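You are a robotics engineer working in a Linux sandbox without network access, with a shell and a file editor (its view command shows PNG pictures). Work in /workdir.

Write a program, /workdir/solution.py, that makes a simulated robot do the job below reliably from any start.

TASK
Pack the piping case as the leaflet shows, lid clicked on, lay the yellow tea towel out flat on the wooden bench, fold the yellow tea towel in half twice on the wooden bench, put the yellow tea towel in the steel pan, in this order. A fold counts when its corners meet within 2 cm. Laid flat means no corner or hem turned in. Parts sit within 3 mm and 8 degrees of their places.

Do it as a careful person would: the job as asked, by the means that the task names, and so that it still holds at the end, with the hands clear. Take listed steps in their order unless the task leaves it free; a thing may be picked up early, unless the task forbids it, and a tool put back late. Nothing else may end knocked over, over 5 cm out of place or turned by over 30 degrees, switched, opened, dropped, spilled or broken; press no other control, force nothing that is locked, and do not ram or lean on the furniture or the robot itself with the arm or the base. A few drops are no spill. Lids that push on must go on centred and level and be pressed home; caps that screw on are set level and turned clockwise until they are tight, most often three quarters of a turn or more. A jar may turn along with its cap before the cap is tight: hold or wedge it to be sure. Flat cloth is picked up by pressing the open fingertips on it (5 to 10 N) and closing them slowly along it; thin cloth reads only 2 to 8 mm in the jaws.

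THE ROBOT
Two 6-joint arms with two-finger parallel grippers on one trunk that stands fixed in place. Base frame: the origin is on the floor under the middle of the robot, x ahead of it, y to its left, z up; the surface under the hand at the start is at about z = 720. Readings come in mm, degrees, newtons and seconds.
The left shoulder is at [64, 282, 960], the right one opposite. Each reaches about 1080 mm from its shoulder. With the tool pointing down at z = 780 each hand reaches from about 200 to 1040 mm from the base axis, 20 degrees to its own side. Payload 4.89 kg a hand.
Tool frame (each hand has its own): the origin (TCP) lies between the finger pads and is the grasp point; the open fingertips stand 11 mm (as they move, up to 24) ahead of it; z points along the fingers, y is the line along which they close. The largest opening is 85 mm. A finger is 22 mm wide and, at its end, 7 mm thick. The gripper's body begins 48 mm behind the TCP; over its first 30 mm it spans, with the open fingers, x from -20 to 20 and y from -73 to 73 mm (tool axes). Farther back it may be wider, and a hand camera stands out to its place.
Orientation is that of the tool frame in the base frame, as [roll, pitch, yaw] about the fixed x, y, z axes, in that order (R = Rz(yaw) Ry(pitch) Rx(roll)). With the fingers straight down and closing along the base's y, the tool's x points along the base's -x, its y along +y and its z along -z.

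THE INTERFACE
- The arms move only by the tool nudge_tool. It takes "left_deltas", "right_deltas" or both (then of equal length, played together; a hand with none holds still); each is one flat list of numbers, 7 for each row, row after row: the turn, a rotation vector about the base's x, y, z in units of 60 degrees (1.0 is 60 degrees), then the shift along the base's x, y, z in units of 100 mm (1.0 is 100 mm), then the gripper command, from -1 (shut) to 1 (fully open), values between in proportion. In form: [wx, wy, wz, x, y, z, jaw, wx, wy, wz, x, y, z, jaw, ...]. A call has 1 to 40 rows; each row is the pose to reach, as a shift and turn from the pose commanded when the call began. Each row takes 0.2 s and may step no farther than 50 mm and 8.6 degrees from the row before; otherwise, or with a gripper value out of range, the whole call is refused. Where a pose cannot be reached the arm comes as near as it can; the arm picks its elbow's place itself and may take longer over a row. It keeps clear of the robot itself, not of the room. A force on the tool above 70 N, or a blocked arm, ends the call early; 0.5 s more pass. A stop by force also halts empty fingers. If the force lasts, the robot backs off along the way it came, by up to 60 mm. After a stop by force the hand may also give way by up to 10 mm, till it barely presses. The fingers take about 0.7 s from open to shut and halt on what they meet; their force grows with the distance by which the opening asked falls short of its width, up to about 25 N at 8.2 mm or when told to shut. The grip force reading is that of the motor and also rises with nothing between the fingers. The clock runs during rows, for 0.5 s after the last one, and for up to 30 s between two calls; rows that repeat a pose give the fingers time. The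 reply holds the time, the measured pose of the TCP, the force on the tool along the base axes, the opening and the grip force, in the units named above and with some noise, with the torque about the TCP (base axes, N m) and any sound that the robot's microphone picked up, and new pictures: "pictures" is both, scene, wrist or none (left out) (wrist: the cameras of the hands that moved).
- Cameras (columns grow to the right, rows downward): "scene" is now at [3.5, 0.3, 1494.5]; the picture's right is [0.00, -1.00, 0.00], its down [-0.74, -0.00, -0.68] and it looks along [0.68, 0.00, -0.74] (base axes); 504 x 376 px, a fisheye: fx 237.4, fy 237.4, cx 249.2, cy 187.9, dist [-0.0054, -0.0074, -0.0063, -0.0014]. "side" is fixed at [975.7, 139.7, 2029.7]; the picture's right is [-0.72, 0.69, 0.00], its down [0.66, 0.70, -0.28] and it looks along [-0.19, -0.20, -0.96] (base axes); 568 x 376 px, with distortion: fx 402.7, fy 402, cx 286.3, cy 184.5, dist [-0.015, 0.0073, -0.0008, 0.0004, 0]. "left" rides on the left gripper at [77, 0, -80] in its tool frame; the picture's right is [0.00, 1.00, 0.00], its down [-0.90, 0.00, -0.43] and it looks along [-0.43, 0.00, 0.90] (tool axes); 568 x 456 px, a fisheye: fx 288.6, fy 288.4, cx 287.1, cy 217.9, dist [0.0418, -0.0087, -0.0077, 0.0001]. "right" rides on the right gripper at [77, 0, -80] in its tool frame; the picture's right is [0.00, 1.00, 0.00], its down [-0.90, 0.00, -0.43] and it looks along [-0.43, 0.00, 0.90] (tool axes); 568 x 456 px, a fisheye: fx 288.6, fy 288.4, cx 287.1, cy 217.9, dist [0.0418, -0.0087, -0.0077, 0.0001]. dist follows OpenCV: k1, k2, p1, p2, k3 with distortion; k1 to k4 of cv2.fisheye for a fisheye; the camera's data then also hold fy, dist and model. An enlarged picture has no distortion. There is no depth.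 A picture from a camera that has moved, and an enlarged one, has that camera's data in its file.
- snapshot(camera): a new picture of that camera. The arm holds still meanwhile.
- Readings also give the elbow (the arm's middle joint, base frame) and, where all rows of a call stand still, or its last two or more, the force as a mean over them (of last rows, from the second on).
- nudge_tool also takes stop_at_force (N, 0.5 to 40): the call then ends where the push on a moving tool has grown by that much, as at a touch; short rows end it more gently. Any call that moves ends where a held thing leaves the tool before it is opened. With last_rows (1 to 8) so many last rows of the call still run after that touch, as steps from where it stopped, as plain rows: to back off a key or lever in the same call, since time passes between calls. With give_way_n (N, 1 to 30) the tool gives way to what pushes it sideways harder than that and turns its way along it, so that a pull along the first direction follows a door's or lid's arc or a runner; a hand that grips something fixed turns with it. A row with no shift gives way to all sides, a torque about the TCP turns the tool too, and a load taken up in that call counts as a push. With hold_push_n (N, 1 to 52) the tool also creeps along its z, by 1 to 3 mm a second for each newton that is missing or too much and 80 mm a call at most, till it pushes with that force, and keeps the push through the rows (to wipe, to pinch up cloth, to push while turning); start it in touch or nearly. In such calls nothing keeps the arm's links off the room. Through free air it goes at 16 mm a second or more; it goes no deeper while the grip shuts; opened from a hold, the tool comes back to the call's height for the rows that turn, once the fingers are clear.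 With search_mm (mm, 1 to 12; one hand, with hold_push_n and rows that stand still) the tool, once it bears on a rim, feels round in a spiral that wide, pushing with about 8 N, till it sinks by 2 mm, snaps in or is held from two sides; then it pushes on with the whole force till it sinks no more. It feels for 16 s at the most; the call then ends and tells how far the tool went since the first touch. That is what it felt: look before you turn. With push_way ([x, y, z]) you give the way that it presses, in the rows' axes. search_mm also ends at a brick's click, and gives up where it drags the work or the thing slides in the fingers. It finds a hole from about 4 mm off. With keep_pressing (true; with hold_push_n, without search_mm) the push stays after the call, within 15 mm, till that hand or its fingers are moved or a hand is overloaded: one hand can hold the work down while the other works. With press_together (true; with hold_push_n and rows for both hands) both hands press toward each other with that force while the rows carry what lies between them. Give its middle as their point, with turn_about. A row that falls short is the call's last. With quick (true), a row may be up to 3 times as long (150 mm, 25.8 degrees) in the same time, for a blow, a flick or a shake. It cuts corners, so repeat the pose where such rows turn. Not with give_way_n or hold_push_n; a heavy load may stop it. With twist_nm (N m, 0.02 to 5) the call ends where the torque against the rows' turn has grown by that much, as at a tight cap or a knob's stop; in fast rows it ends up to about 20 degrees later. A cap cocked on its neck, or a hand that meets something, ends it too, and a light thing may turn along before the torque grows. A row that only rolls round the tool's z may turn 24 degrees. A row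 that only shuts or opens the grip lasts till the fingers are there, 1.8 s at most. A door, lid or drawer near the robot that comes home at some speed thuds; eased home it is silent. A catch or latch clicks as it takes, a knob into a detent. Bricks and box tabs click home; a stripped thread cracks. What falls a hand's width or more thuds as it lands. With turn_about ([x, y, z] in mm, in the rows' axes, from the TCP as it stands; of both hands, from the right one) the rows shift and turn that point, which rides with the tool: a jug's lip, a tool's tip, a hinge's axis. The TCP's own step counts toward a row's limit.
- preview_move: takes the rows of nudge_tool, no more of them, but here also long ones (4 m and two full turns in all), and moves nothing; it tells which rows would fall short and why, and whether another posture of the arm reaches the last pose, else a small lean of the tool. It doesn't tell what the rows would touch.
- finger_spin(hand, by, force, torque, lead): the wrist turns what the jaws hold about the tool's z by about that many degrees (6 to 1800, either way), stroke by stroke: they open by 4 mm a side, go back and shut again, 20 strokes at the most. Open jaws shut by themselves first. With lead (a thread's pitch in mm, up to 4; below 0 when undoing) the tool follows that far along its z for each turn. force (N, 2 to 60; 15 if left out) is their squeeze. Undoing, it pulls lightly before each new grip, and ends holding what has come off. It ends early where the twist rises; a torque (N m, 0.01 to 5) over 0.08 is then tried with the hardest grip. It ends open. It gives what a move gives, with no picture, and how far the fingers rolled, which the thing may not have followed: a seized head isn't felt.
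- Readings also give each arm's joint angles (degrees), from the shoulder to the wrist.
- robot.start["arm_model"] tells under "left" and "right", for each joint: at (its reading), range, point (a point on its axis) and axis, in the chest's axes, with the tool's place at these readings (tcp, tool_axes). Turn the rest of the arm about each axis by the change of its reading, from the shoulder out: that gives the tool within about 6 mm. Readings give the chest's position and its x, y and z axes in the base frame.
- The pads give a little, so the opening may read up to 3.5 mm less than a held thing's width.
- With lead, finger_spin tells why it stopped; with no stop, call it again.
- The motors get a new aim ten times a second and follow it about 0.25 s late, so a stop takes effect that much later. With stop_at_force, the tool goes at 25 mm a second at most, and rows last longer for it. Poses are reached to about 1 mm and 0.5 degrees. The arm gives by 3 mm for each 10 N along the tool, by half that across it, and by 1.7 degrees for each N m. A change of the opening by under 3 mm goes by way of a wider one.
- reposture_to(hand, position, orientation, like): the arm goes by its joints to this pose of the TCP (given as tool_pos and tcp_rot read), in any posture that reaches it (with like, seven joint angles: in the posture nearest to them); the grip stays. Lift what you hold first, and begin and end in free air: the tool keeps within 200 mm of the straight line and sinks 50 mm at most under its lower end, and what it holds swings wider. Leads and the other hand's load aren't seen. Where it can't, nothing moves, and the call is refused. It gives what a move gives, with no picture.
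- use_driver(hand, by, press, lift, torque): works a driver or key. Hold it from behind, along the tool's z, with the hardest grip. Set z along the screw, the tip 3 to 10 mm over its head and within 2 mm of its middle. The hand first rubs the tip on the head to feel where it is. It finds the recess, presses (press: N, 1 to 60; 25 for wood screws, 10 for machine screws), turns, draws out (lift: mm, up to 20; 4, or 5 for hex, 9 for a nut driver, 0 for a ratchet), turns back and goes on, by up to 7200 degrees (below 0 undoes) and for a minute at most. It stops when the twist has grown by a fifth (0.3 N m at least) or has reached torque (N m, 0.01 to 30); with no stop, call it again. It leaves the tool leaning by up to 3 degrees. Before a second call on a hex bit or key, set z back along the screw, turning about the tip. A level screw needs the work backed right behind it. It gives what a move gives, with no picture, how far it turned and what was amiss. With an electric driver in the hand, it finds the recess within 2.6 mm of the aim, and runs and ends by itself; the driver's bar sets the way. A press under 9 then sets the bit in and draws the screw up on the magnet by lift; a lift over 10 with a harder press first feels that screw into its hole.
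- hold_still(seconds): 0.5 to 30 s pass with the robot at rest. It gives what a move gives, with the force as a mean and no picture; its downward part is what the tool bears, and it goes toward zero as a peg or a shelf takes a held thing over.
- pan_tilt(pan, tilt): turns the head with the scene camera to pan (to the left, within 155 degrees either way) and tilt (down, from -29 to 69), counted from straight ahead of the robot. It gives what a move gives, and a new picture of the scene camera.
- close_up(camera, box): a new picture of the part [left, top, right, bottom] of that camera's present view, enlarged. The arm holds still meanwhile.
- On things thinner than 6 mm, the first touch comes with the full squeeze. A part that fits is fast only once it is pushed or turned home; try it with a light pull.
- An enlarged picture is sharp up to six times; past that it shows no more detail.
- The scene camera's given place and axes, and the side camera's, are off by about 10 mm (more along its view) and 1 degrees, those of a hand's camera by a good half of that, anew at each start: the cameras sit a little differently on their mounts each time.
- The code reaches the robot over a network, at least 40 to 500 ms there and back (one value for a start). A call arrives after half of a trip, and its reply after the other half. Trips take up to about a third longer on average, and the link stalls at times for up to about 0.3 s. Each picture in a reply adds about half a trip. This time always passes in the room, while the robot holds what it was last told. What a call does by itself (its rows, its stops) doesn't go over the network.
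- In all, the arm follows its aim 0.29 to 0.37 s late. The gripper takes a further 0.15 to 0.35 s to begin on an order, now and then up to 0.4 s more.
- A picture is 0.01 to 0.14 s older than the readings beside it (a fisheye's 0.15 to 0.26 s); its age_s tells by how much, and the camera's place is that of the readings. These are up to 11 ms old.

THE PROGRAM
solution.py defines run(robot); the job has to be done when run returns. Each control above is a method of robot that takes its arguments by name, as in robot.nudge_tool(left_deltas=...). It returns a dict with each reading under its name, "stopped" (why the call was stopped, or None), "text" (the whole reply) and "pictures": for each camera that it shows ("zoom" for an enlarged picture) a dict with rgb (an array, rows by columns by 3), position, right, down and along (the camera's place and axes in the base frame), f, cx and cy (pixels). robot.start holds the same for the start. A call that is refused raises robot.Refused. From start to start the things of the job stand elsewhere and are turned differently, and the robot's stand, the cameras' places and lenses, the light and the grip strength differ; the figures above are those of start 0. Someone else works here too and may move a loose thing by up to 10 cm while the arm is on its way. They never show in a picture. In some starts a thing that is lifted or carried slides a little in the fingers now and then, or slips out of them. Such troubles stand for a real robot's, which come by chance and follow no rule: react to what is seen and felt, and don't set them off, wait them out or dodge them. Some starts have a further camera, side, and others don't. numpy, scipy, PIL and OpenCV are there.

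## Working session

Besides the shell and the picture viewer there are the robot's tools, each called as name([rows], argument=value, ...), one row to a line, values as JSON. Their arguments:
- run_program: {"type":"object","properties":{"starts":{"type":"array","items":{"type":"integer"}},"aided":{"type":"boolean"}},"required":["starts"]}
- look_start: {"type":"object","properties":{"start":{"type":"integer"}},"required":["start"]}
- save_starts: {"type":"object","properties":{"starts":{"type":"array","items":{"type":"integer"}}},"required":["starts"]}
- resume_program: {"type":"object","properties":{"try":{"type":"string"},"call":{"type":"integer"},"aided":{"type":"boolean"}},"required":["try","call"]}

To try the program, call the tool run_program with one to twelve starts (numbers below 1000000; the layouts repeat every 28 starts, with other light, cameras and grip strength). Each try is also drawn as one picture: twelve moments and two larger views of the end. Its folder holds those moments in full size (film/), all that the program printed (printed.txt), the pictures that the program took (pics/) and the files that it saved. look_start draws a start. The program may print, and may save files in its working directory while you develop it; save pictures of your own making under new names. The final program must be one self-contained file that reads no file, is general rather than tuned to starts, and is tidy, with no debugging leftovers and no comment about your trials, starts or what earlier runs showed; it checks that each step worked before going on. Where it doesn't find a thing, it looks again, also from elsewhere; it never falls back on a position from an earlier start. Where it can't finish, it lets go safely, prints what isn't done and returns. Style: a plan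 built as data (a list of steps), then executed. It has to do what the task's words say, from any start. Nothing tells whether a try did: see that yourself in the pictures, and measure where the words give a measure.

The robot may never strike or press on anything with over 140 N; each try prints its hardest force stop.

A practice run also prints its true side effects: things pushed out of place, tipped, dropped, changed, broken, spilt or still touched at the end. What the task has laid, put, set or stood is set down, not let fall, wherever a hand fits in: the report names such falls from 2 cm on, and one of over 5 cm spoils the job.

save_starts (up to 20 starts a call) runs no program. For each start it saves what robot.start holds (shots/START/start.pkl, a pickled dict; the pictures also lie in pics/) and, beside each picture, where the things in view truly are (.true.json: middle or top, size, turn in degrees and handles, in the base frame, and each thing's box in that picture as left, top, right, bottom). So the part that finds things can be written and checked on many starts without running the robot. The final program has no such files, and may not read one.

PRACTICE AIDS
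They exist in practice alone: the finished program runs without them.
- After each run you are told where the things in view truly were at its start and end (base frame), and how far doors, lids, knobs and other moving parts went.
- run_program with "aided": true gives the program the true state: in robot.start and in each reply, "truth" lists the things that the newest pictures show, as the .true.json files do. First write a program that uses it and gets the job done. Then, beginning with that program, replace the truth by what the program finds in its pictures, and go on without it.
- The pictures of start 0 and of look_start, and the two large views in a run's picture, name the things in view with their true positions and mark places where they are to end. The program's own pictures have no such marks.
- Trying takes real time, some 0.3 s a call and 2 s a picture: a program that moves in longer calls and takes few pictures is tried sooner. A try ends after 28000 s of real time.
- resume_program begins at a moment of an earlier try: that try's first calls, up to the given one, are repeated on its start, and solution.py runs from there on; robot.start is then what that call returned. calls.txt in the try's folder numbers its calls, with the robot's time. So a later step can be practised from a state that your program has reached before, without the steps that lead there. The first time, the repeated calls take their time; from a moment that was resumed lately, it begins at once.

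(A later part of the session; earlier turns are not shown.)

```bash
cd /workdir && cat src/f_fit.py src/f_outline.py
```

```text
# ---------------------------------------------------------------- finding shapes in pictures

def wood(view):
    return ramp(abs(view.hue - 31), 14, 10) * ramp(abs(view.saturation - 0.52), 0.34, 0.26) * ramp(view.brightness, 0.3, 0.45)


def pale(view):
    return ramp(view.saturation, 0.26, 0.18) * ramp(view.brightness, 0.5, 0.65)


def dark_grey(view):
    return ramp(view.saturation, 0.36, 0.26) * ramp(view.brightness, 0.75, 0.6)


def colourless(view):
    return ramp(view.saturation, 0.28, 0.18)


def merged(views, sheet, measure):
    """A measure of the pictures on the sheet, as their mean by how steeply each looks; and where any of them sees."""
    points, total, weights = sheet.points(), np.zeros(sheet.shape), np.full(sheet.shape, 1e-9)
    for view in views:
        values, seen = view.flatten(sheet, measure(view).astype(np.float32))
        away = view.pose.p - points
        weight = seen * away[..., 2] ** 2 / np.sum(away ** 2, -1) ** 2 * 1e5
        total, weights = total + values * weight, weights + weight
    return (total / weights).astype(np.float32), weights > 1e-6


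def patch(length, width, at=(0.0, 0.0)):
    return lambda x, y: (abs(x - at[0]) <= length / 2) & (abs(y - at[1]) <= width / 2)


def border(length, width, thickness):
    return lambda x, y: patch(length + 2 * thickness, width + 2 * thickness)(x, y) & ~patch(length, width)(x, y)


def match_stencil(views, area, measure, layers, radius, yaws, allowed=None):
    """Where on the area a shape fits best, as (x, y, yaw) and a score that is 1 for a perfect fit.

    Each layer holds a height, the part of the shape in which the measure is high, and the part in which it is low.
    """
    maps = []
    for z, _, _ in layers:
        values, seen = merged(views, Sheet(Pose(at_height(area.frame.p, z), area.frame.r), area.size, area.scale), measure)
        maps.append(((values - 0.5) * seen).astype(np.float32))
    steps = np.arange(-int(radius / area.scale), int(radius / area.scale) + 1) * area.scale
    offsets = np.dstack(np.meshgrid(steps, steps)) @ area.frame.r[:2, :2].T
    possible = True if allowed is None else allowed(area.points())
    best = (-np.inf, None)
    for yaw in yaws:
        x, y = np.moveaxis(offsets @ turn(UP, yaw)[:2, :2], -1, 0)
        score = 0.0
        for image, (_, high, low) in zip(maps, layers):
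            high, low = high(x, y), low(x, y)
            kernel = (high / high.sum() - low / low.sum()).astype(np.float32)
            score = score + cv2.filter2D(image, -1, kernel, borderType=cv2.BORDER_CONSTANT) / len(layers)
        row, column = np.unravel_index(np.argmax(np.where(possible, score, -1)), area.shape)
        if score[row, column] > best[0]:
            best = (float(score[row, column]), np.array([*area.to_base([column, row])[:2], yaw]))
    return best[1], best[0]


class Rim:
    """Evenly spaced points on the outline that a convex solid has in a view, cast on the solid's middle level."""

    def __init__(self, view, corners, spacing):
        self.view, self.z = view, float(corners[:, 2].mean())
        self.height = view.pose.p[2] - self.z
        cast = view.cast(corners, self.z)
        hull = cv2.convexHull(cast[:, :2].astype(np.float32), returnPoints=False)[:, 0]
        sides = cast[np.roll(hull, -1)] - cast[hull]
        lengths = np.maximum(np.linalg.norm(sides, axis=1), 1e-9)
        marks = np.concatenate([[0], np.cumsum(lengths)])
        count = int(np.clip(marks[-1] / spacing, 8, 600))
        side, self.share = np.divmod(np.interp((np.arange(count) + 0.5) / count * marks[-1], marks, range(len(marks))), 1)
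        side = side.astype(int)
        self.first, self.second = hull[side], np.roll(hull, -1)[side]
        self.normals = np.cross(sides[side] / lengths[side, None], UP)
        self.points = self.placed(corners)

    def placed(self, corners):
        cast = self.view.cast(corners, self.z)
        return cast[self.first] + (cast[self.second] - cast[self.first]) * self.share[:, None]

    def find_edges(self, reach, image):
        """Looks across the outline for the sharpest step in colour, or the sharpest fall of a measure."""
        view = self.view
        grain = dist(view.pose.p, self.points.mean(0)) / view.focal[0]
        reach, step = max(reach, 2 * grain), max(grain / 2, reach / 25)
        offsets = np.arange(-int(reach / step) - 3, int(reach / step) + 4) * step
        pixels = view.project(self.points[:, None] + self.normals[:, None] * offsets[:, None])
        change = 3.8 * ndimage.gaussian_filter1d(view.sample(image, pixels), 1.5, axis=1, order=1, mode="nearest")
        change = np.linalg.norm(change, axis=2) if image.ndim == 3 else -0.4 * change
        peak = np.argmax((change * (1 - 0.4 * (offsets / reach) ** 2))[:, 2:-2], 1) + 2
        before, at, after = (change[np.arange(len(peak)), peak + k] for k in (-1, 0, 1))
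        shift = np.clip(0.5 * (after - before) / np.maximum(2 * at - before - after, 1e-6), -1, 1)
        self.pixels = view.project(self.points + self.normals * (offsets[peak] + shift * step)[:, None])
        self.seen = ~view.sample(view.hidden, pixels, nearest=True, outside=1).any(1)
        self.weights = self.seen * ramp(at, 0.03, 0.12)
        self.noise = 0.3 * grain + 0.05

    def misses(self, corners):
        apart = np.sum((self.view.on_level(self.pixels, self.z) - self.placed(corners)) * self.normals, 1)
        return apart * self.height / (self.view.pose.p[2] - self.z)


@dataclass
class Fit:
    values: np.ndarray
    agreement: float
    coverage: float


def plain_colours(view):
    return view.rgb / 255


def fit_outline(views, solids, guess, spread, reaches, spacing, image=plain_colours, tolerance=1.0):
    """Moves a model till its outline lies on the pictures' edges.

    `solids` makes the model's convex parts from its values, which start at `guess` and are known to about `spread`.
    The result tells the share of the visible outline that has an edge within `tolerance`, and the share in view.
    """
    values, images = np.array(guess, float), [image(view).astype(np.float32) for view in views]
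    if not views:
        return Fit(values, 0.0, 0.0)
    for reach in reaches:
        rims = [(k, Rim(view, corners, spacing), picture)
                for k, corners in enumerate(solids(values)) for view, picture in zip(views, images)]
        for _, rim, picture in rims:
            rim.find_edges(reach, picture)

        def residuals(trial):
            parts, found = solids(trial), []
            for k, rim, _ in rims:
                miss, soft = rim.misses(parts[k]), max(reach / 4, 2 * rim.noise)
                found.append(np.sign(miss) * np.sqrt(rim.weights * np.log1p((miss / soft) ** 2)) * soft / rim.noise)
            return np.concatenate(found + [3 * (trial - guess) / spread])

        values = least_squares(residuals, values, x_scale=spread, max_nfev=8, xtol=1e-4).x
    parts = solids(values)
    close = np.concatenate([(abs(rim.misses(parts[k])) < tolerance + rim.noise) * rim.weights for k, rim, _ in rims])
    seen = np.concatenate([rim.seen for _, rim, _ in rims])
    return Fit(values, float(close.sum() / max(seen.sum(), 1)), float(seen.mean()))
# ---------------------------------------------------------------- the outline of cloth

def yellow_cloth(view):
    return ramp(abs(view.hue - 54), 14, 10) * ramp(view.saturation, 0.4, 0.55) * ramp(view.brightness, 0.15, 0.25)


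def largest_part(mask):
    count, labels, stats, _ = cv2.connectedComponentsWithStats(mask.astype(np.uint8))
    return labels == 1 + np.argmax(stats[1:, cv2.CC_STAT_AREA]) if count > 1 else np.zeros(mask.shape, bool)


def fitted_line(points):
    """A point on the line that fits these points best, and its direction from the first toward the last."""
    vx, vy, x, y = cv2.fitLine(points[:, :2].astype(np.float32), cv2.DIST_HUBER, 1.0, 0.01, 0.001)[:, 0]
    way = np.array([vx, vy, 0.0])
    return np.array([x, y, points[0, 2]]), way * (1 if way @ (points[-1] - points[0]) >= 0 else -1)


def crossing(first, second):
    (a, u), (b, v) = first, second
    return a + u * np.cross(b - a, v)[2] / (np.cross(u, v)[2] or 1e-9)


class Region:
    """A part of the bench's level: each pixel of the sheet holds its signed distance from the part's outline."""

    def __init__(self, sheet, mask):
        mask = mask.astype(np.uint8)
        self.sheet = sheet
        self.gaps = (cv2.distanceTransform(1 - mask, cv2.DIST_L2, 5) - cv2.distanceTransform(mask, cv2.DIST_L2, 5)) * sheet.scale

    def plan_distance(self, points):
        pixels = self.sheet.to_pixels(points)
        inside = np.clip(np.round(pixels), 0, np.array(self.gaps.shape[::-1]) - 1).astype(int)
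        return self.gaps[inside[..., 1], inside[..., 0]] + np.linalg.norm(pixels - inside, axis=-1) * self.sheet.scale


@dataclass
class Corner:
    """A point that sticks out of an outline toward `yaw`; its flaw is under 1 for a right angle with straight sides."""

    point: np.ndarray
    yaw: float
    flaw: float


class Cloth(Region):
    """Cloth on the bench. Its outline runs counterclockwise in even steps; it is `sure` where it is seen from both sides."""

    STEP = 2.0

    def __init__(self, sheet, mask, seen):
        super().__init__(sheet, mask)
        contour = max(cv2.findContours(mask.astype(np.uint8), cv2.RETR_EXTERNAL, cv2.CHAIN_APPROX_NONE)[0], key=len)[:, 0]
        points = ndimage.gaussian_filter1d(sheet.to_base(contour), 1.0, axis=0, mode="wrap")
        points = points[::1 if np.cross(points, np.roll(points, -1, 0))[:, 2].sum() > 0 else -1]
        marks = np.cumsum(np.linalg.norm(points - np.roll(points, 1, 0), axis=1))
        points = np.column_stack([np.interp(np.arange(0, marks[-1], self.STEP), marks, axis, period=marks[-1]) for axis in points.T])
        outward = np.cross(np.roll(points, -2, 0) - np.roll(points, 2, 0), UP)
        self.outline = points + outward / np.maximum(np.linalg.norm(outward, axis=1, keepdims=True), 1e-9) * sheet.scale / 2
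        self.sure = Region(sheet, ~np.pad(seen[1:-1, 1:-1], 1)).plan_distance(self.outline) > 3 * sheet.scale
        self.area = mask.sum() * sheet.scale ** 2
        self.middle = sheet.to_base(np.argwhere(mask).mean(0)[::-1])

    @staticmethod
    def find(views, sheet):
        values, seen = merged(views, sheet, yellow_cloth)
        mask = ndimage.binary_fill_holes(cv2.morphologyEx((values > 0.5).astype(np.uint8), cv2.MORPH_CLOSE, np.ones((3, 3))))
        mask = largest_part(cv2.morphologyEx(mask.astype(np.uint8), cv2.MORPH_OPEN, np.ones((3, 3))))
        return Cloth(sheet, mask, seen) if mask.sum() * sheet.scale ** 2 > 2000 else None

    def distance(self, points):
        aside, above = self.plan_distance(points), points[..., 2] - self.sheet.frame.p[2]
        return np.maximum(np.maximum(aside, 0.9 * aside + 0.4 * (above - 10)), above - 70)

    def corners(self):
        back, ahead = self.outline - np.roll(self.outline, 14, 0), np.roll(self.outline, -14, 0) - self.outline
        turning = np.degrees(np.arctan2(np.cross(back, ahead)[:, 2], np.sum(back * ahead, 1)))
        found = []
        for k in np.flatnonzero((turning > 40) & (turning == ndimage.maximum_filter1d(turning, 29, mode="wrap"))):
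            near = (k + np.arange(-25, 26)) % len(self.outline)
            sides = self.outline[near[:22]], self.outline[near[-22:]]
            lines = [fitted_line(side) for side in sides]
            angle = wrap(bearing(lines[1][1]) - bearing(lines[0][1]))
            bent = max(np.abs(np.cross(way, side - point)[:, 2]).max() for side, (point, way) in zip(sides, lines))
            blunt = np.linalg.norm(self.outline[near] - crossing(*lines), axis=1).min()
            flaw = np.linalg.norm([(angle - 90) / 16, bent / 4, blunt / 8])
            if self.sure[near[15:-15]].all():
                found.append(Corner(crossing(*lines) if flaw < 1 else self.outline[k], bearing(lines[0][1] - lines[1][1]), flaw))
        return found

    def quadrangle(self):
        """The corners, counterclockwise, of the four straight sides that fit the outline best."""
        corners = np.array([at_height(xy, self.middle[2]) for xy in cv2.boxPoints(cv2.minAreaRect(self.outline[:, :2].astype(np.float32)))])
        corners = corners[np.argsort([bearing(corner - corners.mean(0)) for corner in corners])]
        lines = []
        for a, b in zip(corners, np.roll(corners, -1, 0)):
            along, inward = level_frame(a, bearing(b - a)).to_local(self.outline)[:, :2].T
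            side = (abs(along / dist(a, b) - 0.5) < 0.42) & (inward < 35)
            lines.append(fitted_line(self.outline[side][np.argsort(along[side])]) if side.sum() > 5 else (a, unit(b - a)))
        return np.array([crossing(lines[k - 1], lines[k]) for k in range(4)])

    def shift_to(self, newer, around, radius):
        """How far the outline round a point has moved in a newer sight of it; None if it is no longer like itself."""
        points = newer.outline[newer.sure & (np.linalg.norm(newer.outline - around, axis=1) < radius)][::2]
        if len(points) < 12:
            return None
        shifts = np.dstack([*np.meshgrid(*[np.arange(-36.0, 37.0, 2.0)] * 2), np.zeros((37, 37))]).reshape(-1, 3)
        misses = np.minimum(np.abs(self.plan_distance(points - shifts[:, None])), 12).mean(1)
        best = np.argmin(misses + 0.04 * np.linalg.norm(shifts, axis=1))
        log('  shift',shifts[best],round(misses[best],1),len(points))
        return shifts[best] if misses[best] < 6 else None
```

```bash
cd /workdir && cat src/g_survey.py
```

```text
# ---------------------------------------------------------------- finding the things of the job

BENCH = (695.0, 1200.0, 1.0)
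LEAFLET = (193.0, 420.0, 265.0)
LEAFLET_LEAN = 27.0
PAN = (215.0, 275.0, 40.0)
BOARD = (220.0, 240.0, 8.0)
CASE = (200.0, 112.0, 13.0)
LID = (194.0, 106.0, 57.0)
KNOB = (54.0, 15.0, 26.0)
DISC_RADIUS = 16.9
PEG_PLACES = np.array([(38.0 * (k - 2), 24.0, 0.0) for k in range(5)] + [(38.0 * (k - 1.5), -24.0, 0.0) for k in range(4)])
PEGS = [f"peg {k}" for k in range(len(PEG_PLACES))]

# Hue, and brightness beside that of the wood.
COLOURS = {"brown": (19, 0.45), "pink": (340, 1.0), "purple": (278, 0.55), "blue": (225, 0.65), "teal": (177, 0.6),
           "green": (122, 0.55), "yellow": (48, 1.0), "orange": (25, 1.0), "red": (3, 0.8)}
WARM = ("brown", "yellow", "orange", "red")


def vivid(view):
    """Where a picture is more strongly coloured than the wood, the floor and the cloth are."""
    warm = float(np.clip(view.wood_saturation + 0.13, 0.58, 0.74))
    needed = np.interp(view.hue, [0, 8, 14, 42, 48, 58, 74, 290, 320, 340, 360],
                       [0.45, warm - 0.08, warm, warm, 0.74, 0.74, 0.3, 0.26, 0.15, 0.19, 0.45])
    return ramp(view.saturation - needed, -0.05, 0.07) * ramp(view.saturation * view.brightness, 0.06, 0.12)


def typical_hue(hues):
    rough = bearing(np.mean([heading(hue) for hue in hues], 0))
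    return (rough + np.median(wrap(hues - rough))) % 360


def colour_at(views, points):
    """The hue and the brightness that these points have in the views that see them."""
    hues, brightness = [], []
    for view in views:
        pixels = view.project(points[view.sees(points)])
        if len(pixels):
            hues += list(view.sample(view.hue, pixels, nearest=True))
            brightness += list(view.sample(view.brightness, pixels))
    return (typical_hue(np.array(hues)), float(np.median(brightness))) if hues else None


def colour_mismatch(colour, shade):
    hue, brightness = shade
    return (wrap(colour[0] - hue) / (12 if abs(wrap(hue - 20)) < 45 else 22)) ** 2 + (math.log(colour[1] / brightness) / 0.5) ** 2


def piping_tip(pose, nose=5.3):
    return Cone(pose, 12.0, 16.0, 43.0, nose)


def resting_tip(xy, yaw, tilt, ground, nose=5.3):
    """A tip that touches the ground, with its middle over xy and its nose tilted from upright toward `yaw`."""
    axes = turn(UP, yaw) @ turn([0, 1, 0], tilt)
    tip = piping_tip(Pose(at_height(xy, 0) - axes[:, 2] * 21.5, axes), nose)
    return piping_tip(tip.pose.shifted(UP * (ground - tip.corners()[:, 2].min())), nose)


class Scene:
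    """What stands on the bench. All that is found goes into the rig's record of things to keep clear of."""

    def __init__(self, rig):
        self.rig, self.things, self.floor = rig, rig.things, rig.floor
        self.bench = None
        self.pegs = {}
        self.shades = {hand: COLOURS for hand in HANDS}
        self.packed = []

    def area(self, scale):
        return Sheet.around(self.bench.pose.p, (BENCH[0] + 160, BENCH[1] + 160), scale, self.bench.yaw)

    def on_bench(self, margin):
        return lambda points: self.bench.plan_distance(points) < -margin

    def support(self, xy):
        """The name of what a small thing at this place lies on."""
        under = [name for name in ("case", "board") if name in self.things and self.things[name].plan_distance(xy) < 4]
        return under[0] if under else "bench"

    def ground(self, xy):
        return self.floor if self.support(xy) == "bench" else self.things[self.support(xy)].top

    def taken(self):
        """The part of the bench's level that is no free bench, the towel aside."""
        sheet = self.area(4.0)
        points = sheet.points() + UP * 4
        taken = self.bench.plan_distance(points) > 0
        for name, thing in self.things.items():
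            if name != "towel":
                taken |= np.minimum(thing.plan_distance(points), thing.distance(points)) < (45 if name in self.loose_colours() else 1)
        return Region(sheet, taken)

    def loose_colours(self):
        return [name for name in COLOURS if name not in self.packed]

    def without(self, views, *names, margin=4.0):
        solids = [self.things[name].corners(margin) for name in names if name in self.things]
        return [view.without(solids) for view in views]

    def find_box(self, views, measure, size, base, least):
        """A box of this size whose top shows high in the measure; None if none scores at least so much."""
        def top(values):
            return [Box.standing(values, values[2], size, base).outline(base + height)]

        length, width, height = size
        layers = [(base + height, patch(length - 8, width - 8), border(length + 8, width + 8, 22))]
        place, score = match_stencil(views, self.area(4.0), measure, layers, math.hypot(length, width) / 2 + 40,
                                     range(0, 180, 4), self.on_bench(min(length, width) / 4))
        if score < least:
            return None
        place = fit_outline(views, top, place, np.array([15.0, 15.0, 4.0]), (14, 8, 5), 9.0, measure).values
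        return Box.standing(place, place[2], size, base)

    # ---- the furniture

    def find_bench(self, views):
        depth, length, _ = BENCH
        layers = [(self.floor, border(depth - 160, length - 160, 75), border(depth + 10, length + 10, 75))]
        area = Sheet.around((700, 0, self.floor), (2200, 3000), 14.0)
        place, score = match_stencil(views, area, wood, layers, 800, range(0, 180, 3))
        if score < 0.35:
            return False
        place[2] = wrap(place[2] + (180 if heading(place[2])[:2] @ place[:2] < 0 else 0))
        self.bench = Box.standing(place, place[2], BENCH, self.floor - 1)
        return True

    def refine_bench(self, views):
        def solid(values):
            return [Box.standing(values, values[2], BENCH, self.floor - 1).outline(self.floor)]

        fit = fit_outline(views, solid, [*self.bench.pose.p[:2], self.bench.yaw], np.array([30.0, 30.0, 3.0]),
                          (50, 25, 12, 7), 25.0, wood)
        self.bench = Box.standing(fit.values, fit.values[2], BENCH, self.floor - 1)

    def find_leaflet(self, views):
        depth, width, height = LEAFLET
        slope = math.tan(math.radians(LEAFLET_LEAN))
        layers = [(self.floor, patch(30, width, (17, 0)), patch(30, width, (-17, 0)))]
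        for rise in (30, 90, 160):
            strip, wider = patch(30, width, (slope * rise, 0)), patch(30, width + 100, (slope * rise, 0))
            layers.append((self.floor + rise, strip, lambda x, y, a=strip, b=wider: b(x, y) & ~a(x, y)))

        def front(values):
            corners = [(slope * rise, side * width / 2, rise) for side in (-1, 1) for rise in (0, height)]
            return [Pose(at_height(values, self.floor), turn(UP, values[2])).to_base(corners)]

        views = self.without(views, "pan", "case")
        place, score = match_stencil(views, self.area(5.0), colourless, layers, 300,
                                     self.bench.yaw + np.arange(-45, 46, 3), self.on_bench(60))
        if score < 0.3:
            return False
        place = fit_outline(views, front, place, np.array([20.0, 20.0, 8.0]), (35, 20, 10), 15.0, colourless).values
        foot = Pose(at_height(place, self.floor), turn(UP, place[2]))
        face = foot.r @ turn([0, 1, 0], LEAFLET_LEAN)
        slant = height / math.cos(math.radians(LEAFLET_LEAN))
        self.things["leaflet"] = Box(Pose(foot.p + face @ [10, 0, slant / 2], face), np.array([20.0, width + 6, slant]))
        self.things["leaflet's back"] = Box.standing(foot.to_base([depth - 35, 0, 0]), place[2], (70, width, height), self.floor)
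        return True

    # ---- the case

    @property
    def case(self):
        box = self.things["case"]
        return Pose(at_height(box.pose.p, box.top), box.pose.r)

    def set_case(self, place):
        self.things["case"] = Box.standing(place, place[2], CASE, self.floor)
        for name, peg in zip(PEGS, PEG_PLACES):
            self.things[name] = Cone(Pose(self.case.to_base(peg), self.case.r), 10.0, 4.0, 19.0, 5.0)
        for colour in self.packed:
            self.things[colour] = piping_tip(self.seat(colour))

    def seat(self, colour):
        return self.things[PEGS[self.pegs[colour]]].pose

    def find_case(self, views):
        def discs(x, y, radius=14):
            return np.min([np.hypot(x - peg[0], y - peg[1]) for peg in PEG_PLACES], 0) < radius

        layers = [(self.floor + CASE[2], lambda x, y: patch(*CASE[:2])(x, y) & ~discs(x, y, 19), discs)]
        place, score = match_stencil(views, self.area(3.0), colourless, layers, 118,
                                     range(0, 360, 4), self.on_bench(20))
        if score > 0.4:
            self.set_case(place)
        return score > 0.4

    def fit_case(self, views, calibrate=(), reaches=(6, 3)):
        """Measures the case by its coloured discs, and with it how the cameras to calibrate sit on their mounts."""
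        def discs(values):
            for view in views:
                if view.camera in calibrate:
                    view.remount(values[3:].reshape(-1, 6)[calibrate.index(view.camera)])
            top = Pose(at_height(values, self.floor + CASE[2]), turn(UP, values[2]))
            return [top.to_base(peg + circle(DISC_RADIUS)) for peg in PEG_PLACES]

        guess = np.concatenate([[*self.case.p[:2], self.things["case"].yaw], *(self.rig.mounts[hand] for hand in calibrate)])
        spread = np.array([12.0, 12.0, 3.0] + [5.0, 5.0, 6.0, 0.5, 0.5, 0.5] * len(calibrate))
        rough = fit_outline(views, discs, guess, spread, reaches, 6.0, lambda view: -colourless(view))
        return fit_outline(views, discs, rough.values, spread, (3, 1.5), 3.5, tolerance=0.6)

    def check_case(self, view, update=True):
        """Measures the case anew in a close picture; False if it is not there any more."""
        fit = self.fit_case(self.without([view], *PEGS, *self.packed, margin=0.8))
        log('  casefit',np.round(fit.values-[*self.case.p[:2],self.things["case"].yaw],1),round(fit.agreement,2),round(fit.coverage,2))
        if update and fit.agreement > 0.6 and fit.coverage > 0.12:
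            self.set_case(fit.values)
        return fit.agreement > 0.55

    def name_pegs(self, views):
        colours = [colour_at(views, self.case.to_base(peg + circle(13.0))) for peg in PEG_PLACES]
        if None in colours:
            return False
        names = list(COLOURS)
        rows, columns = linear_sum_assignment([[colour_mismatch(colour, COLOURS[name]) for name in names] for colour in colours])
        self.pegs = {names[column]: int(row) for row, column in zip(rows, columns)}
        for hand in HANDS:
            own = [view for view in views if view.camera == hand]
            self.shades[hand] = {name: colour_at(own, self.seat(name).p + circle(13.0)) or COLOURS[name] for name in names}
        return True

    def tinted(self, view, colour):
        """Where a picture shows this colour, in shade or as bright as the same camera saw it on the case."""
        off = np.minimum(*(abs(wrap(view.hue - shades[colour][0])) for shades in (COLOURS, self.shades[view.camera])))
        return (vivid(view) * ramp(off, *((16, 9) if colour in WARM else (36, 24)))).astype(np.float32)

    def mismatches(self, views, tip):
        """How badly the tip's colour in these pictures fits that of each loose tip; None if they do not show it."""
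        points = tip.pose.to_base(np.vstack([circle(radius, z) for radius, z in ((9.5, 7), (9.5, 14), (7, 21), (5, 29))]))
        hues, glare, brightness = [], [], []
        for view in views:
            pixels = view.project(points[view.sees(points)])
            pixels = pixels[view.sample(vivid(view).astype(np.float32), pixels) > 0.3] if len(pixels) else pixels
            if len(pixels) > 10:
                hues += list(view.sample(view.hue, pixels, nearest=True))
                glare += list(view.sample(view.rgb, pixels, nearest=True).max(1))
                brightness += list(view.sample(view.brightness, pixels))
        if not hues:
            return None
        seen = typical_hue(np.array(hues)[np.array(glare) <= max(np.percentile(glare, 15), 240)]), np.median(brightness)
        return {name: colour_mismatch(seen, COLOURS[name]) for name in self.loose_colours()}

    # ---- the other things

    def find_pan(self, views):
        pan = self.find_box(self.without(views, "leaflet", "case"), pale, PAN, self.floor, 0.55)
        if pan:
            self.things["pan"] = Tray(pan.pose, pan.size)
        return pan is not None

    def set_lid(self, pose):
        """`pose` is that of the middle of the lid's top face."""
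        self.things["lid"] = Box(pose.advanced(-LID[2] / 2), np.array(LID))
        self.things["knob"] = Box(pose.advanced(KNOB[2] / 2), np.array(KNOB))

    def find_lid(self, views):
        lid = self.find_box(self.without(views, "leaflet", "case", "pan"), pale, LID, self.floor + BOARD[2], 0.45)
        if lid:
            self.set_lid(lid.pose.advanced(LID[2] / 2))
        return lid is not None

    def find_board(self, views):
        board = self.find_box(self.without(views, "leaflet", "lid", "pan"), dark_grey, BOARD, self.floor, 0.35)
        if board:
            self.things["board"] = board
        return board is not None

    def find_towel(self, views):
        sheet = self.area(2.0)
        sheet.frame.p[2] = self.floor + 2
        cloth = Cloth.find(self.without(views, "leaflet", "case", "lid"), sheet)
        if cloth:
            self.things["towel"] = cloth
        return cloth

    # ---- the tips

    def measure_tip(self, views, colour, near, search, known=None):
        """The tip of this colour within `search` mm of a place, and how well it fits the pictures (1 at best).

        From aslant a tip that stands looks much like one that lies, so how it was `known` to be counts too.
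        """
        ground, matches = self.ground(near), []
        sheet = Sheet.around(at_height(near, ground + 14), (2 * search + 110,) * 2, 1.25)
        flats = [view.flatten(sheet, self.tinted(view, colour)) for view in views]
        for yaw, tilt in [(0, 0)] + [(yaw, 103) for yaw in range(0, 360, 20)]:
            corners, score = resting_tip(near, yaw, tilt, ground).corners(), 0.0
            for view, (values, seen) in zip(views, flats):
                inside = np.zeros((89, 89), np.uint8)
                outline = (view.cast(corners, ground + 14) - sheet.frame.p)[:, :2] / sheet.scale + 44
                cv2.fillConvexPoly(inside, cv2.convexHull(np.round(outline).astype(np.int32)), 1)
                around = cv2.dilate(inside, np.ones((9, 9))) - inside
                kernel = (inside / inside.sum() - around / around.sum()).astype(np.float32)
                score = score + cv2.filter2D(((values - 0.3) * seen).astype(np.float32), -1, kernel) / len(views)
            score = np.where(np.linalg.norm(sheet.points() - sheet.frame.p, axis=-1) < search, score, -1)
            row, column = np.unravel_index(np.argmax(score), score.shape)
            matches.append((score[row, column], sheet.to_base([column, row])[:2], yaw, tilt))
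        fits = [(0.0, 0.0, None)]
        for score, xy, yaw, tilt in [matches[0], max(matches[1:], key=lambda match: match[0])]:
            if score < 0.15:
                continue
            ground = self.ground(xy)
            fit = fit_outline(views, lambda v: [resting_tip(v, v[2], v[3], ground, v[4]).corners()], [*xy, yaw, tilt, 5.3],
                              np.array([5.0, 5.0, 25.0, 4.0 if tilt else 0.01, 0.5]), (4, 2.5, 1.5), 2.5, tolerance=0.7)
            tip, quality = resting_tip(fit.values, *fit.values[2:4], ground, fit.values[4]), (score + fit.agreement) / 2
            unchanged = known is not None and dist(known.middle, tip.middle) < 18 and known.axis @ tip.axis > 0.8
            fits.append((quality + 0.15 * unchanged, quality, tip))
        _, quality, tip = max(fits, key=lambda fit: fit[0])
        return tip, quality

    def find_tips(self, views):
        """Finds the tips that are not packed yet."""
        views = self.without(self.without(views, "leaflet", "lid", *self.packed), "case", *PEGS, margin=-1.0)
        names, sheet, found = self.loose_colours(), self.area(3.0), []
        sheet.frame.p[2] += 18
        for name in names:
            values = merged(views, sheet, lambda view: self.tinted(view, name))[0] * self.on_bench(-15)(sheet.points())
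            blobs = cv2.GaussianBlur(values, (0, 0), 2.2) - cv2.GaussianBlur(values, (0, 0), 7)
            peaks = np.argwhere((blobs == cv2.dilate(blobs, np.ones((11, 11)))) & (blobs > 0.1))
            for row, column in sorted(peaks, key=lambda peak: -blobs[tuple(peak)])[:4]:
                place = sheet.to_base([column, row])
                best = sorted((view for view in views if view.sees(place + circle(14.0)).mean() > 0.6),
                              key=lambda view: dist(view.pose.p, place) / unit(view.pose.p - place)[2] ** 3)[:2]
                tip, quality = self.measure_tip(best, name, place, 16.0) if best else (None, 0)
                mismatches = quality > 0.4 and self.mismatches(best, tip)
                if mismatches:
                    in_the_cloth = name in WARM and self.things["towel"].plan_distance(place) < -15
                    found.append((quality - 0.35 * in_the_cloth, tip, mismatches))
        found.sort(key=lambda item: -item[0])
        found = [item for k, item in enumerate(found) if all(dist(item[1].middle, better[1].middle) > 17 for better in found[:k])]
        costs = np.array([[min(mismatches[name] + 10 * (1 - quality), 9) for name in names]
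                          for quality, _, mismatches in found]).reshape(-1, len(names))
        for name in names:
            self.things.pop(name, None)
        for row, column in zip(*linear_sum_assignment(costs)):
            if costs[row, column] < 9:
                self.things[names[column]] = found[row][1]

    # ---- looking round

    def overview(self, places=((-150, -390), (90, -390), (90, 0), (-150, 0), (-150, 370), (90, 370)), distance=430.0, swing=0.0):
        """Pictures from high over these places of the bench, given from its middle to the back and to the left."""
        views = [self.rig.look_at(self.bench.pose.to_base([back, left, 0]), distance, yaw=self.bench.yaw + swing, aim=8.0)
                 for back, left in places]
        return [view for view in views if view]

    def keep_above(self, height):
        self.things["unexplored"] = Box.standing(self.bench.pose.p, self.bench.yaw, (*BENCH[:2], height), self.floor)

    def locate_bench(self):
        rig = self.rig
        views = [rig.view_of(camera, rig.robot.start["pictures"][camera]) for camera in ("scene",) + HANDS]
        rig.move({hand: [Pose(at_height(rig.pose(hand).p, rig.resting_pose(hand).p[2]), rig.pose(hand).r)] for hand in HANDS})
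        for pan in (0, -45, 45, None):
            if self.find_bench(views):
                return
            if pan is not None:
                rig.reading = rig.robot.pan_tilt(pan=pan, tilt=48)
                views.append(rig.look("scene"))
        raise Failed("the wooden bench is not in sight")

    def calibrate(self):
        """Measures the case from several sides, which also shows how the hands' cameras sit on their mounts."""
        views = []
        for hand in sorted(HANDS, key=self.rig.is_parked):
            outward = bearing(self.case.p - self.rig.arms[hand].base)
            for swing, distance, slant, aim in ((-65, 240, 0, 4), (0, 300, 20, 20), (65, 240, 0, 12)):
                views.append(self.rig.look_at(self.case.p, distance, (hand,), outward + swing, slant, aim))
        views = [view for view in views if view]
        hands = tuple(hand for hand in HANDS if any(view.camera == hand for view in views))
        if not views or not self.find_case(views):
            return False
        fit = self.fit_case(views, hands, (17, 12, 8, 5))
        if fit.agreement < 0.6:
            return False
        self.set_case(fit.values[:3])
        self.rig.mounts.update(zip(hands, fit.values[3:].reshape(-1, 6)))
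        return self.name_pegs(views)

    def survey(self):
        self.locate_bench()
        views = []
        for swing in (0, 50, -50):
            self.keep_above(LEAFLET[2] + 15)
            views += self.overview(swing=swing)
            self.refine_bench(views)
            if self.find_case(views) and self.find_pan(views) and self.find_leaflet(views):
                self.keep_above(LID[2] + KNOB[2] + 15)
                if self.pegs or self.calibrate():
                    for view in views:
                        view.remount(self.rig.mounts[view.camera])
                    self.refine_bench(views)
                    if self.find_pan(views) and self.find_leaflet(views) and self.find_lid(views) and self.find_towel(views):
                        self.find_board(views)
                        self.find_tips(views)
                        del self.things["unexplored"]
                        return
        raise Failed("the case, its lid, the leaflet, the towel and the pan were not all found")

    def look_again(self, swing=0.0, closely=False):
        """Looks over the whole bench for the loose things, and if asked from close by round the lid."""
        self.keep_above(LID[2] + KNOB[2] + 15)
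        views = self.overview(swing=swing)
        if closely:
            back, left, _ = self.bench.pose.to_local(self.things["lid"].pose.p)
            views += self.overview([(back + b, left + a) for a in (-170, 0, 170) for b in (-250, -60)], 270.0, -swing)
        del self.things["unexplored"]
        self.find_pan(views)
        self.find_lid(views)
        self.find_towel(views)
        if self.find_case(views):
            for _ in range(2):
                view = self.rig.look_at(self.case.p, 220.0)
                if view:
                    self.set_case(self.fit_case(self.without([view], *PEGS, *self.packed), reaches=(12, 8, 4)).values)
        self.find_tips(views)
```

```bash
cd /workdir && sed -n 1,260p src/h_case.py
```

```text
# ---------------------------------------------------------------- packing the case

class Missed(Failed):
    """A thing was not where it was expected, or not taken or set as planned."""


class Displaced(Missed):
    """A large thing has been moved."""


@dataclass
class Carry:
    """One pick and place of a tip: the tool's pose at the pick, and the spot for it unless it goes on its peg."""

    cost: float
    hand: str
    grip: Pose
    spot: np.ndarray = None
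    lean: float = None
    yaws: tuple = tuple(range(0, 360, 15))


def upright_lean(held):
    """The tool's lean at which a tip, given in the tool's frame, is upright."""
    return math.degrees(math.atan2(-held.r[0, 2], -held.r[2, 2]))


def tip_spheres(held):
    return [(*held.advanced(along).p, radius) for along, radius in ((9, 14), (22, 11), (35, 8))]


class Packer:
    """Puts the tips on their pegs."""

    GRIP_OPENING, RELEASE_OPENING, HOVER = 37.0, 32.0, 48.0
    STEEPEST_LEANS = (-72.0, 36.0)

    def __init__(self, rig, scene, uncover):
        self.rig, self.scene, self.things, self.uncover = rig, scene, scene.things, uncover
        self.failed_grips = []

    # ---- planning

    def rate(self, hand, tools, opening, ignore):
        """A cost for going straight down to each of these tool poses; infinite where the arm cannot."""
        rig, arm = self.rig, self.rig.arms[hand]
        joints, fits, _ = arm.solve(*stacked(tools))
        fits &= arm.fits([tool.shifted(UP * (self.HOVER + 6)) for tool in tools])
        costs, usable = np.full(len(tools), np.inf), np.flatnonzero(fits)
        if len(usable):
            gaps = np.min([rig.clearance(hand, [tools[k].shifted(UP * lift) for k in usable], opening, ignore=ignore)
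                           for lift in (0, 12, 28, self.HOVER)], 0)
            strain = 0.04 * np.abs(joints[usable, 5]) + 0.6 * np.maximum(25 - joints[usable, 2], 0)
            costs[usable] = np.where(gaps > 1.0, 4 * np.maximum(10 - gaps, 0) + strain, np.inf)
        return costs

    def grips(self, tip):
        """Tool poses that close on the straight part of a tip, with the fingertips just clear of the ground."""
        ground, found = tip.corners()[:, 2].min(), []
        if tilt_of(tip.axis) < 30:
            ways = [(yaw, lean, 0) for yaw in range(0, 360, 15) for lean in (0, -10, 10, -20, 20, -30, 30, -40, -50)]
            ways += [(yaw, lean, 9) for yaw, lean, _ in ways if lean <= -30]
        else:
            ways = [(bearing(tip.axis) + flip, lean, 0) for flip in (0, 180) for lean in range(-72, 37, 6)]
        for yaw, lean, higher in ways:
            axes = pointing_down(yaw, lean)
            across = abs(axes[:, 0] @ tip.axis)
            middle = tip.pose.advanced(11 + 4 * across).p
            end = middle + axes[:, 2] * (8 - 3 * across)
            end[2] = max(end[2], ground + 2.8 + 11 * abs(axes[2, 0]) + higher)
            found.append((Pose(end, axes).advanced(-finger_reach(2 * tip.radius)), abs(lean) + 2 * higher))
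        return found

    def best_grips(self, hand, colour, ignore):
        """For each way of holding the tip, named by its upright lean, the cheapest (cost, tool pose)."""
        tip, best = self.things[colour], {}
        tools, leans = zip(*self.grips(tip))
        under = ("bench", self.scene.support(tip.middle))
        for tool, lean, cost in zip(tools, leans, self.rate(hand, tools, self.GRIP_OPENING, (colour, *under, *ignore))):
            cost += 0.5 * lean + 0.03 * np.linalg.norm(turn_between(self.rig.pose(hand).r, tool.r))
            cost += sum(max(60 - 1.5 * np.linalg.norm(turn_between(failed, tool.r)), 0) for failed in self.failed_grips)
            key = round(upright_lean(tool.inverse().carrying(tip.pose)))
            if cost < best.get(key, (np.inf,))[0]:
                best[key] = (cost, tool)
        return best

    def seating(self, hand, colour, held):
        """The cheapest (cost, tool pose) that puts a held tip on its peg."""
        seat, peg = self.scene.seat(colour), PEGS[self.scene.pegs[colour]]
        axes = [pointing_down(bearing(seat.r[:, 0]) + yaw, upright_lean(held)) for yaw in range(0, 360, 10)]
        tools = [Pose(seat.p - r @ held.p, r) for r in axes]
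        costs = self.rate(hand, tools, self.RELEASE_OPENING, (colour, peg, "case"))
        costs += [0.03 * np.linalg.norm(turn_between(self.rig.pose(hand).r, r)) for r in axes]
        costs[self.rig.clearance(hand, tools, self.RELEASE_OPENING, ignore=(colour, peg)) < -1.5] = np.inf
        return costs.min(), tools[int(np.argmin(costs))]

    def setting_down(self, hand, colour, held, spots, lean, yaws):
        """The cheapest (cost, tool pose, spot) that sets a held tip down on one of these spots."""
        options = []
        for yaw in yaws:
            axes = pointing_down(yaw, lean)
            tip = piping_tip(Pose(np.zeros(3), axes).carrying(held))
            offset = at_height(tip.middle, tip.corners()[:, 2].min())
            options += [(Pose(spot - offset, axes), spot) for spot in spots]
        costs = self.rate(hand, [tool for tool, _ in options], self.GRIP_OPENING + 8, (colour, "bench"))
        costs += [dist(spot, self.things[colour].middle) / 25 if colour in self.things else 0 for _, spot in options]
        return (costs.min(), *options[int(np.argmin(costs))])

    def free_spots(self, colour, hands):
        """Clear places on the bench over which one of these hands can point straight down, nearest to the case first."""
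        spots = self.scene.area(45.0).points().reshape(-1, 3) * [1, 1, 0] + UP * self.scene.floor
        free = self.scene.on_bench(70)(spots)
        for name, thing in self.things.items():
            free &= (name == colour) | (thing.plan_distance(spots) > 48)
        spots = spots[free]
        tools = [Pose(spot + UP * 26, pointing_down(0)) for spot in spots]
        easy = np.any([self.rig.arms[hand].solve(*stacked(tools))[0][:, 2] > 30 for hand in hands], 0)
        return sorted(spots[easy], key=lambda spot: dist(spot, self.scene.case.p))[:24]

    def plan(self, colour, aside_from=None):
        """The next carry for this tip: on to its peg, else stood up on the bench, else laid where it can be stood up."""
        tip = self.things[colour]
        upright = Pose(np.array([0, 0, finger_reach(24) + 3]), pointing_down(0))
        seaters = [hand for hand in HANDS if np.isfinite(self.seating(hand, colour, upright)[0])]
        spots = self.free_spots(colour, seaters) if seaters else []
        spots = [spot for spot in spots if aside_from is None or dist(spot, aside_from) > 120]
        for ignore in ((), ("towel",)):
            grips = [(hand, lean, cost, tool, tool.inverse().carrying(tip.pose))
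                     for hand in HANDS for lean, (cost, tool) in self.best_grips(hand, colour, ignore).items()]
            direct, stood, laid = [], [], []
            for hand, lean, cost, tool, held in grips:
                if -55 < lean <= self.STEEPEST_LEANS[1] and aside_from is None:
                    direct.append(Carry(cost + self.seating(hand, colour, held)[0], hand, tool))
            if any(np.isfinite(carry.cost) for carry in direct):
                return min(direct, key=lambda carry: carry.cost)
            for hand, lean, cost, tool, held in grips if spots else []:
                steepest = float(np.clip(lean, *self.STEEPEST_LEANS))
                if abs(lean - steepest) <= 16:
                    more, _, spot = self.setting_down(hand, colour, held, spots, steepest, range(0, 360, 30))
                    stood.append(Carry(cost + more + 2 * abs(lean - steepest), hand, tool, spot, steepest))
                elif abs(tool.r[2, 0]) < 0.8:
                    as_picked = math.degrees(math.asin(-tool.r[2, 0]))
                    nose_toward_arm = bearing(tip.middle - self.rig.arms[hand].base) + (0 if lean < 0 else 180)
                    yaws = tuple(nose_toward_arm + np.array([0, 25, -25, 50, -50]))
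                    more, _, spot = self.setting_down(hand, colour, held, spots, as_picked, yaws)
                    laid.append(Carry(cost + more, hand, tool, spot, as_picked, yaws))
            for carries in (stood, laid):
                if any(np.isfinite(carry.cost) for carry in carries):
                    return min(carries, key=lambda carry: carry.cost)
        return None

    def plan_clearing(self, colour):
        """A neighbour that keeps the hands from this tip, and the carry that takes it aside."""
        tip = self.things[colour]
        others = [name for name in self.scene.loose_colours() if name != colour and name in self.things]
        for name in sorted(others, key=lambda name: dist(self.things[name].middle, tip.middle)):
            carry = dist(self.things[name].middle, tip.middle) < 110 and self.plan(name, aside_from=tip.middle)
            if carry:
                return name, carry
        raise Blocked(f"no hand can get at the {colour} tip")

    # ---- looking

    def sight_tip(self, view, colour, search):
        """Measures a loose tip in a close picture, and tells how far it is from where it was thought to be."""
        scene, known = self.scene, self.things[colour]
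        nearby = [name for name in ("lid", "leaflet", *COLOURS, *PEGS) if name != colour and name in self.things
                  and dist(self.things[name].pose.p, view.pose.p) < dist(known.pose.p, view.pose.p)]
        views = scene.without([view], *nearby, margin=0.5)
        tip, quality = scene.measure_tip(views, colour, known.middle, search, known)
        if quality < 0.42:
            del self.things[colour]
            raise Missed(f"the {colour} tip is not where it was")
        mismatches = scene.mismatches(views, tip) or {colour: 0.0}
        likeliest = min(mismatches, key=mismatches.get)
        if mismatches[colour] > mismatches[likeliest] + 1.5:
            self.things[colour], self.things[likeliest] = self.things.get(likeliest), tip
            if self.things[colour] is None:
                del self.things[colour]
            raise Missed(f"the tip taken for the {colour} one is {likeliest}")
        self.things[colour] = tip
        return dist(tip.middle, known.middle) + 20 * dist(tip.axis, known.axis)

    def locate_tip(self, colour):
        for search in (self.scene.look_again, functools.partial(self.scene.look_again, 70, closely=True), self.uncover):
            if colour not in self.things:
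                search()
        if colour not in self.things:
            raise Missed(f"the {colour} tip is not in sight")
        view = self.rig.look_at(self.things[colour].middle, 190.0)
        if view:
            self.sight_tip(view, colour, 24.0)

    def tip_in_hand(self, hand, picture, held, trust):
        """Where the tip sits in the fingers: as thought, unless another place fits the picture better by `trust`."""
        tool, view = self.rig.pose(hand), self.rig.view_of(hand, picture, masked=False)
        if self.rig.width(hand) < 8:
            raise Dropped("the tip has left the fingers")

        def posed(values):
            axes = rotation([0, values[3], 0]) @ held.r
            return Pose(held.advanced(10).p + values[:3] - axes[:, 2] * 10, axes)

        fits = [fit_outline([view], lambda v: [piping_tip(tool.carrying(posed(v)), v[4]).corners()], [0, 0, 0, 0, 5.3],
                            np.array([2.0 * free, 0.4, 2.0 * free, 2.5 * free, 0.7]), reaches, 1.5, tolerance=0.6)
                for free, reaches in ((0.01, (1.5,)), (1.0, (4, 2, 1.5)), (1.6, (8, 5, 3, 1.5)))]
        log('  inhand',*[(np.round(f.values[:4],1).tolist(),round(f.agreement,2)) for f in fits])
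        return posed(fits[int(np.argmax([fits[0].agreement + trust, fits[1].agreement, fits[2].agreement - 0.05]))].values)

    def is_seated(self, view, colour):
        """Whether a close picture shows this tip upright on its peg."""
        seat = self.scene.seat(colour)
        fit = fit_outline([view], lambda v: [piping_tip(Pose(seat.p, rotation([v[0], v[1], 0])), v[2]).corners()[24:]],
                          [0, 0, 5.3], np.array([5.0, 5.0, 0.7]), (3, 1.5), 1.5, tolerance=0.7)
        log('  seated',colour,np.round(fit.values,1),round(fit.agreement,2),round(fit.coverage,2))
        return fit.agreement > 0.4 and np.hypot(*fit.values[:2]) < 8

    # ---- handling

    def pick(self, colour, carry):
        """Takes the tip and tells where it is in the tool's frame."""
        rig, hand, grip = self.rig, carry.hand, carry.grip
        before = self.things[colour]
        rig.travel(hand, grip.shifted(UP * self.HOVER), opening=self.GRIP_OPENING, settle=1, ignore=("towel", colour))
        if self.sight_tip(rig.look(hand), colour, 10.0) > 9:
            raise Missed(f"the {colour} tip has moved")
        grip = grip.shifted((self.things[colour].middle - before.middle) * [1, 1, 0])
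        self.failed_grips.append(grip.r)
        rig.move({hand: [grip.shifted(UP * 38)]})
        rig.move({hand: [grip]}, speed=5.0, stop_at_force=5.0)
        if rig.pose(hand).p[2] > grip.p[2] + 5:
            raise Missed(f"the hand met something beside the {colour} tip")
        rig.jaws([hand], 26.0, over=2)
        rig.jaws([hand], 0.0, over=1, wait=2)
        if not 17 < rig.width(hand) < 28:
            raise Missed(f"the {colour} tip is not in the fingers")
        self.failed_grips.pop()
        carry.grip = rig.pose(hand)
        held = carry.grip.inverse().carrying(self.things.pop(colour).pose)
        axis = unit(held.r[:, 2] * [1, 0, 1])
        foot = held.advanced(10).p * [1, 0, 1] - axis * 10
        rig.shift(hand, UP * self.HOVER, speed=20.0)
        held = Pose(foot, np.column_stack([np.cross([0, 1, 0], axis), [0, 1, 0], axis]))
        return self.tip_in_hand(hand, rig.picture(hand), held, 0.03)

    def hover_with(self, hand, tool, held):
        """Carries the tip to above a tool pose; tells where it sits in the fingers by then, and what the camera sees."""
        rig = self.rig
        rig.travel(hand, tool.shifted(UP * self.HOVER), speed=35.0, settle=1, load=tip_spheres(held))
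        picture = rig.picture(hand)
        return self.tip_in_hand(hand, picture, held, 0.2), rig.view_of(hand, picture)

    def let_go(self, hand, opening):
        self.rig.jaws([hand], opening, over=1, wait=2)
        self.rig.shift(hand, UP * self.HOVER, speed=20.0, settle=1)

    def lower_tip(self, colour, hand, tool, held, ground):
        """Sets the held tip down under a tool pose, whatever height that takes."""
        rig = self.rig
        held, _ = self.hover_with(hand, tool, held)
```

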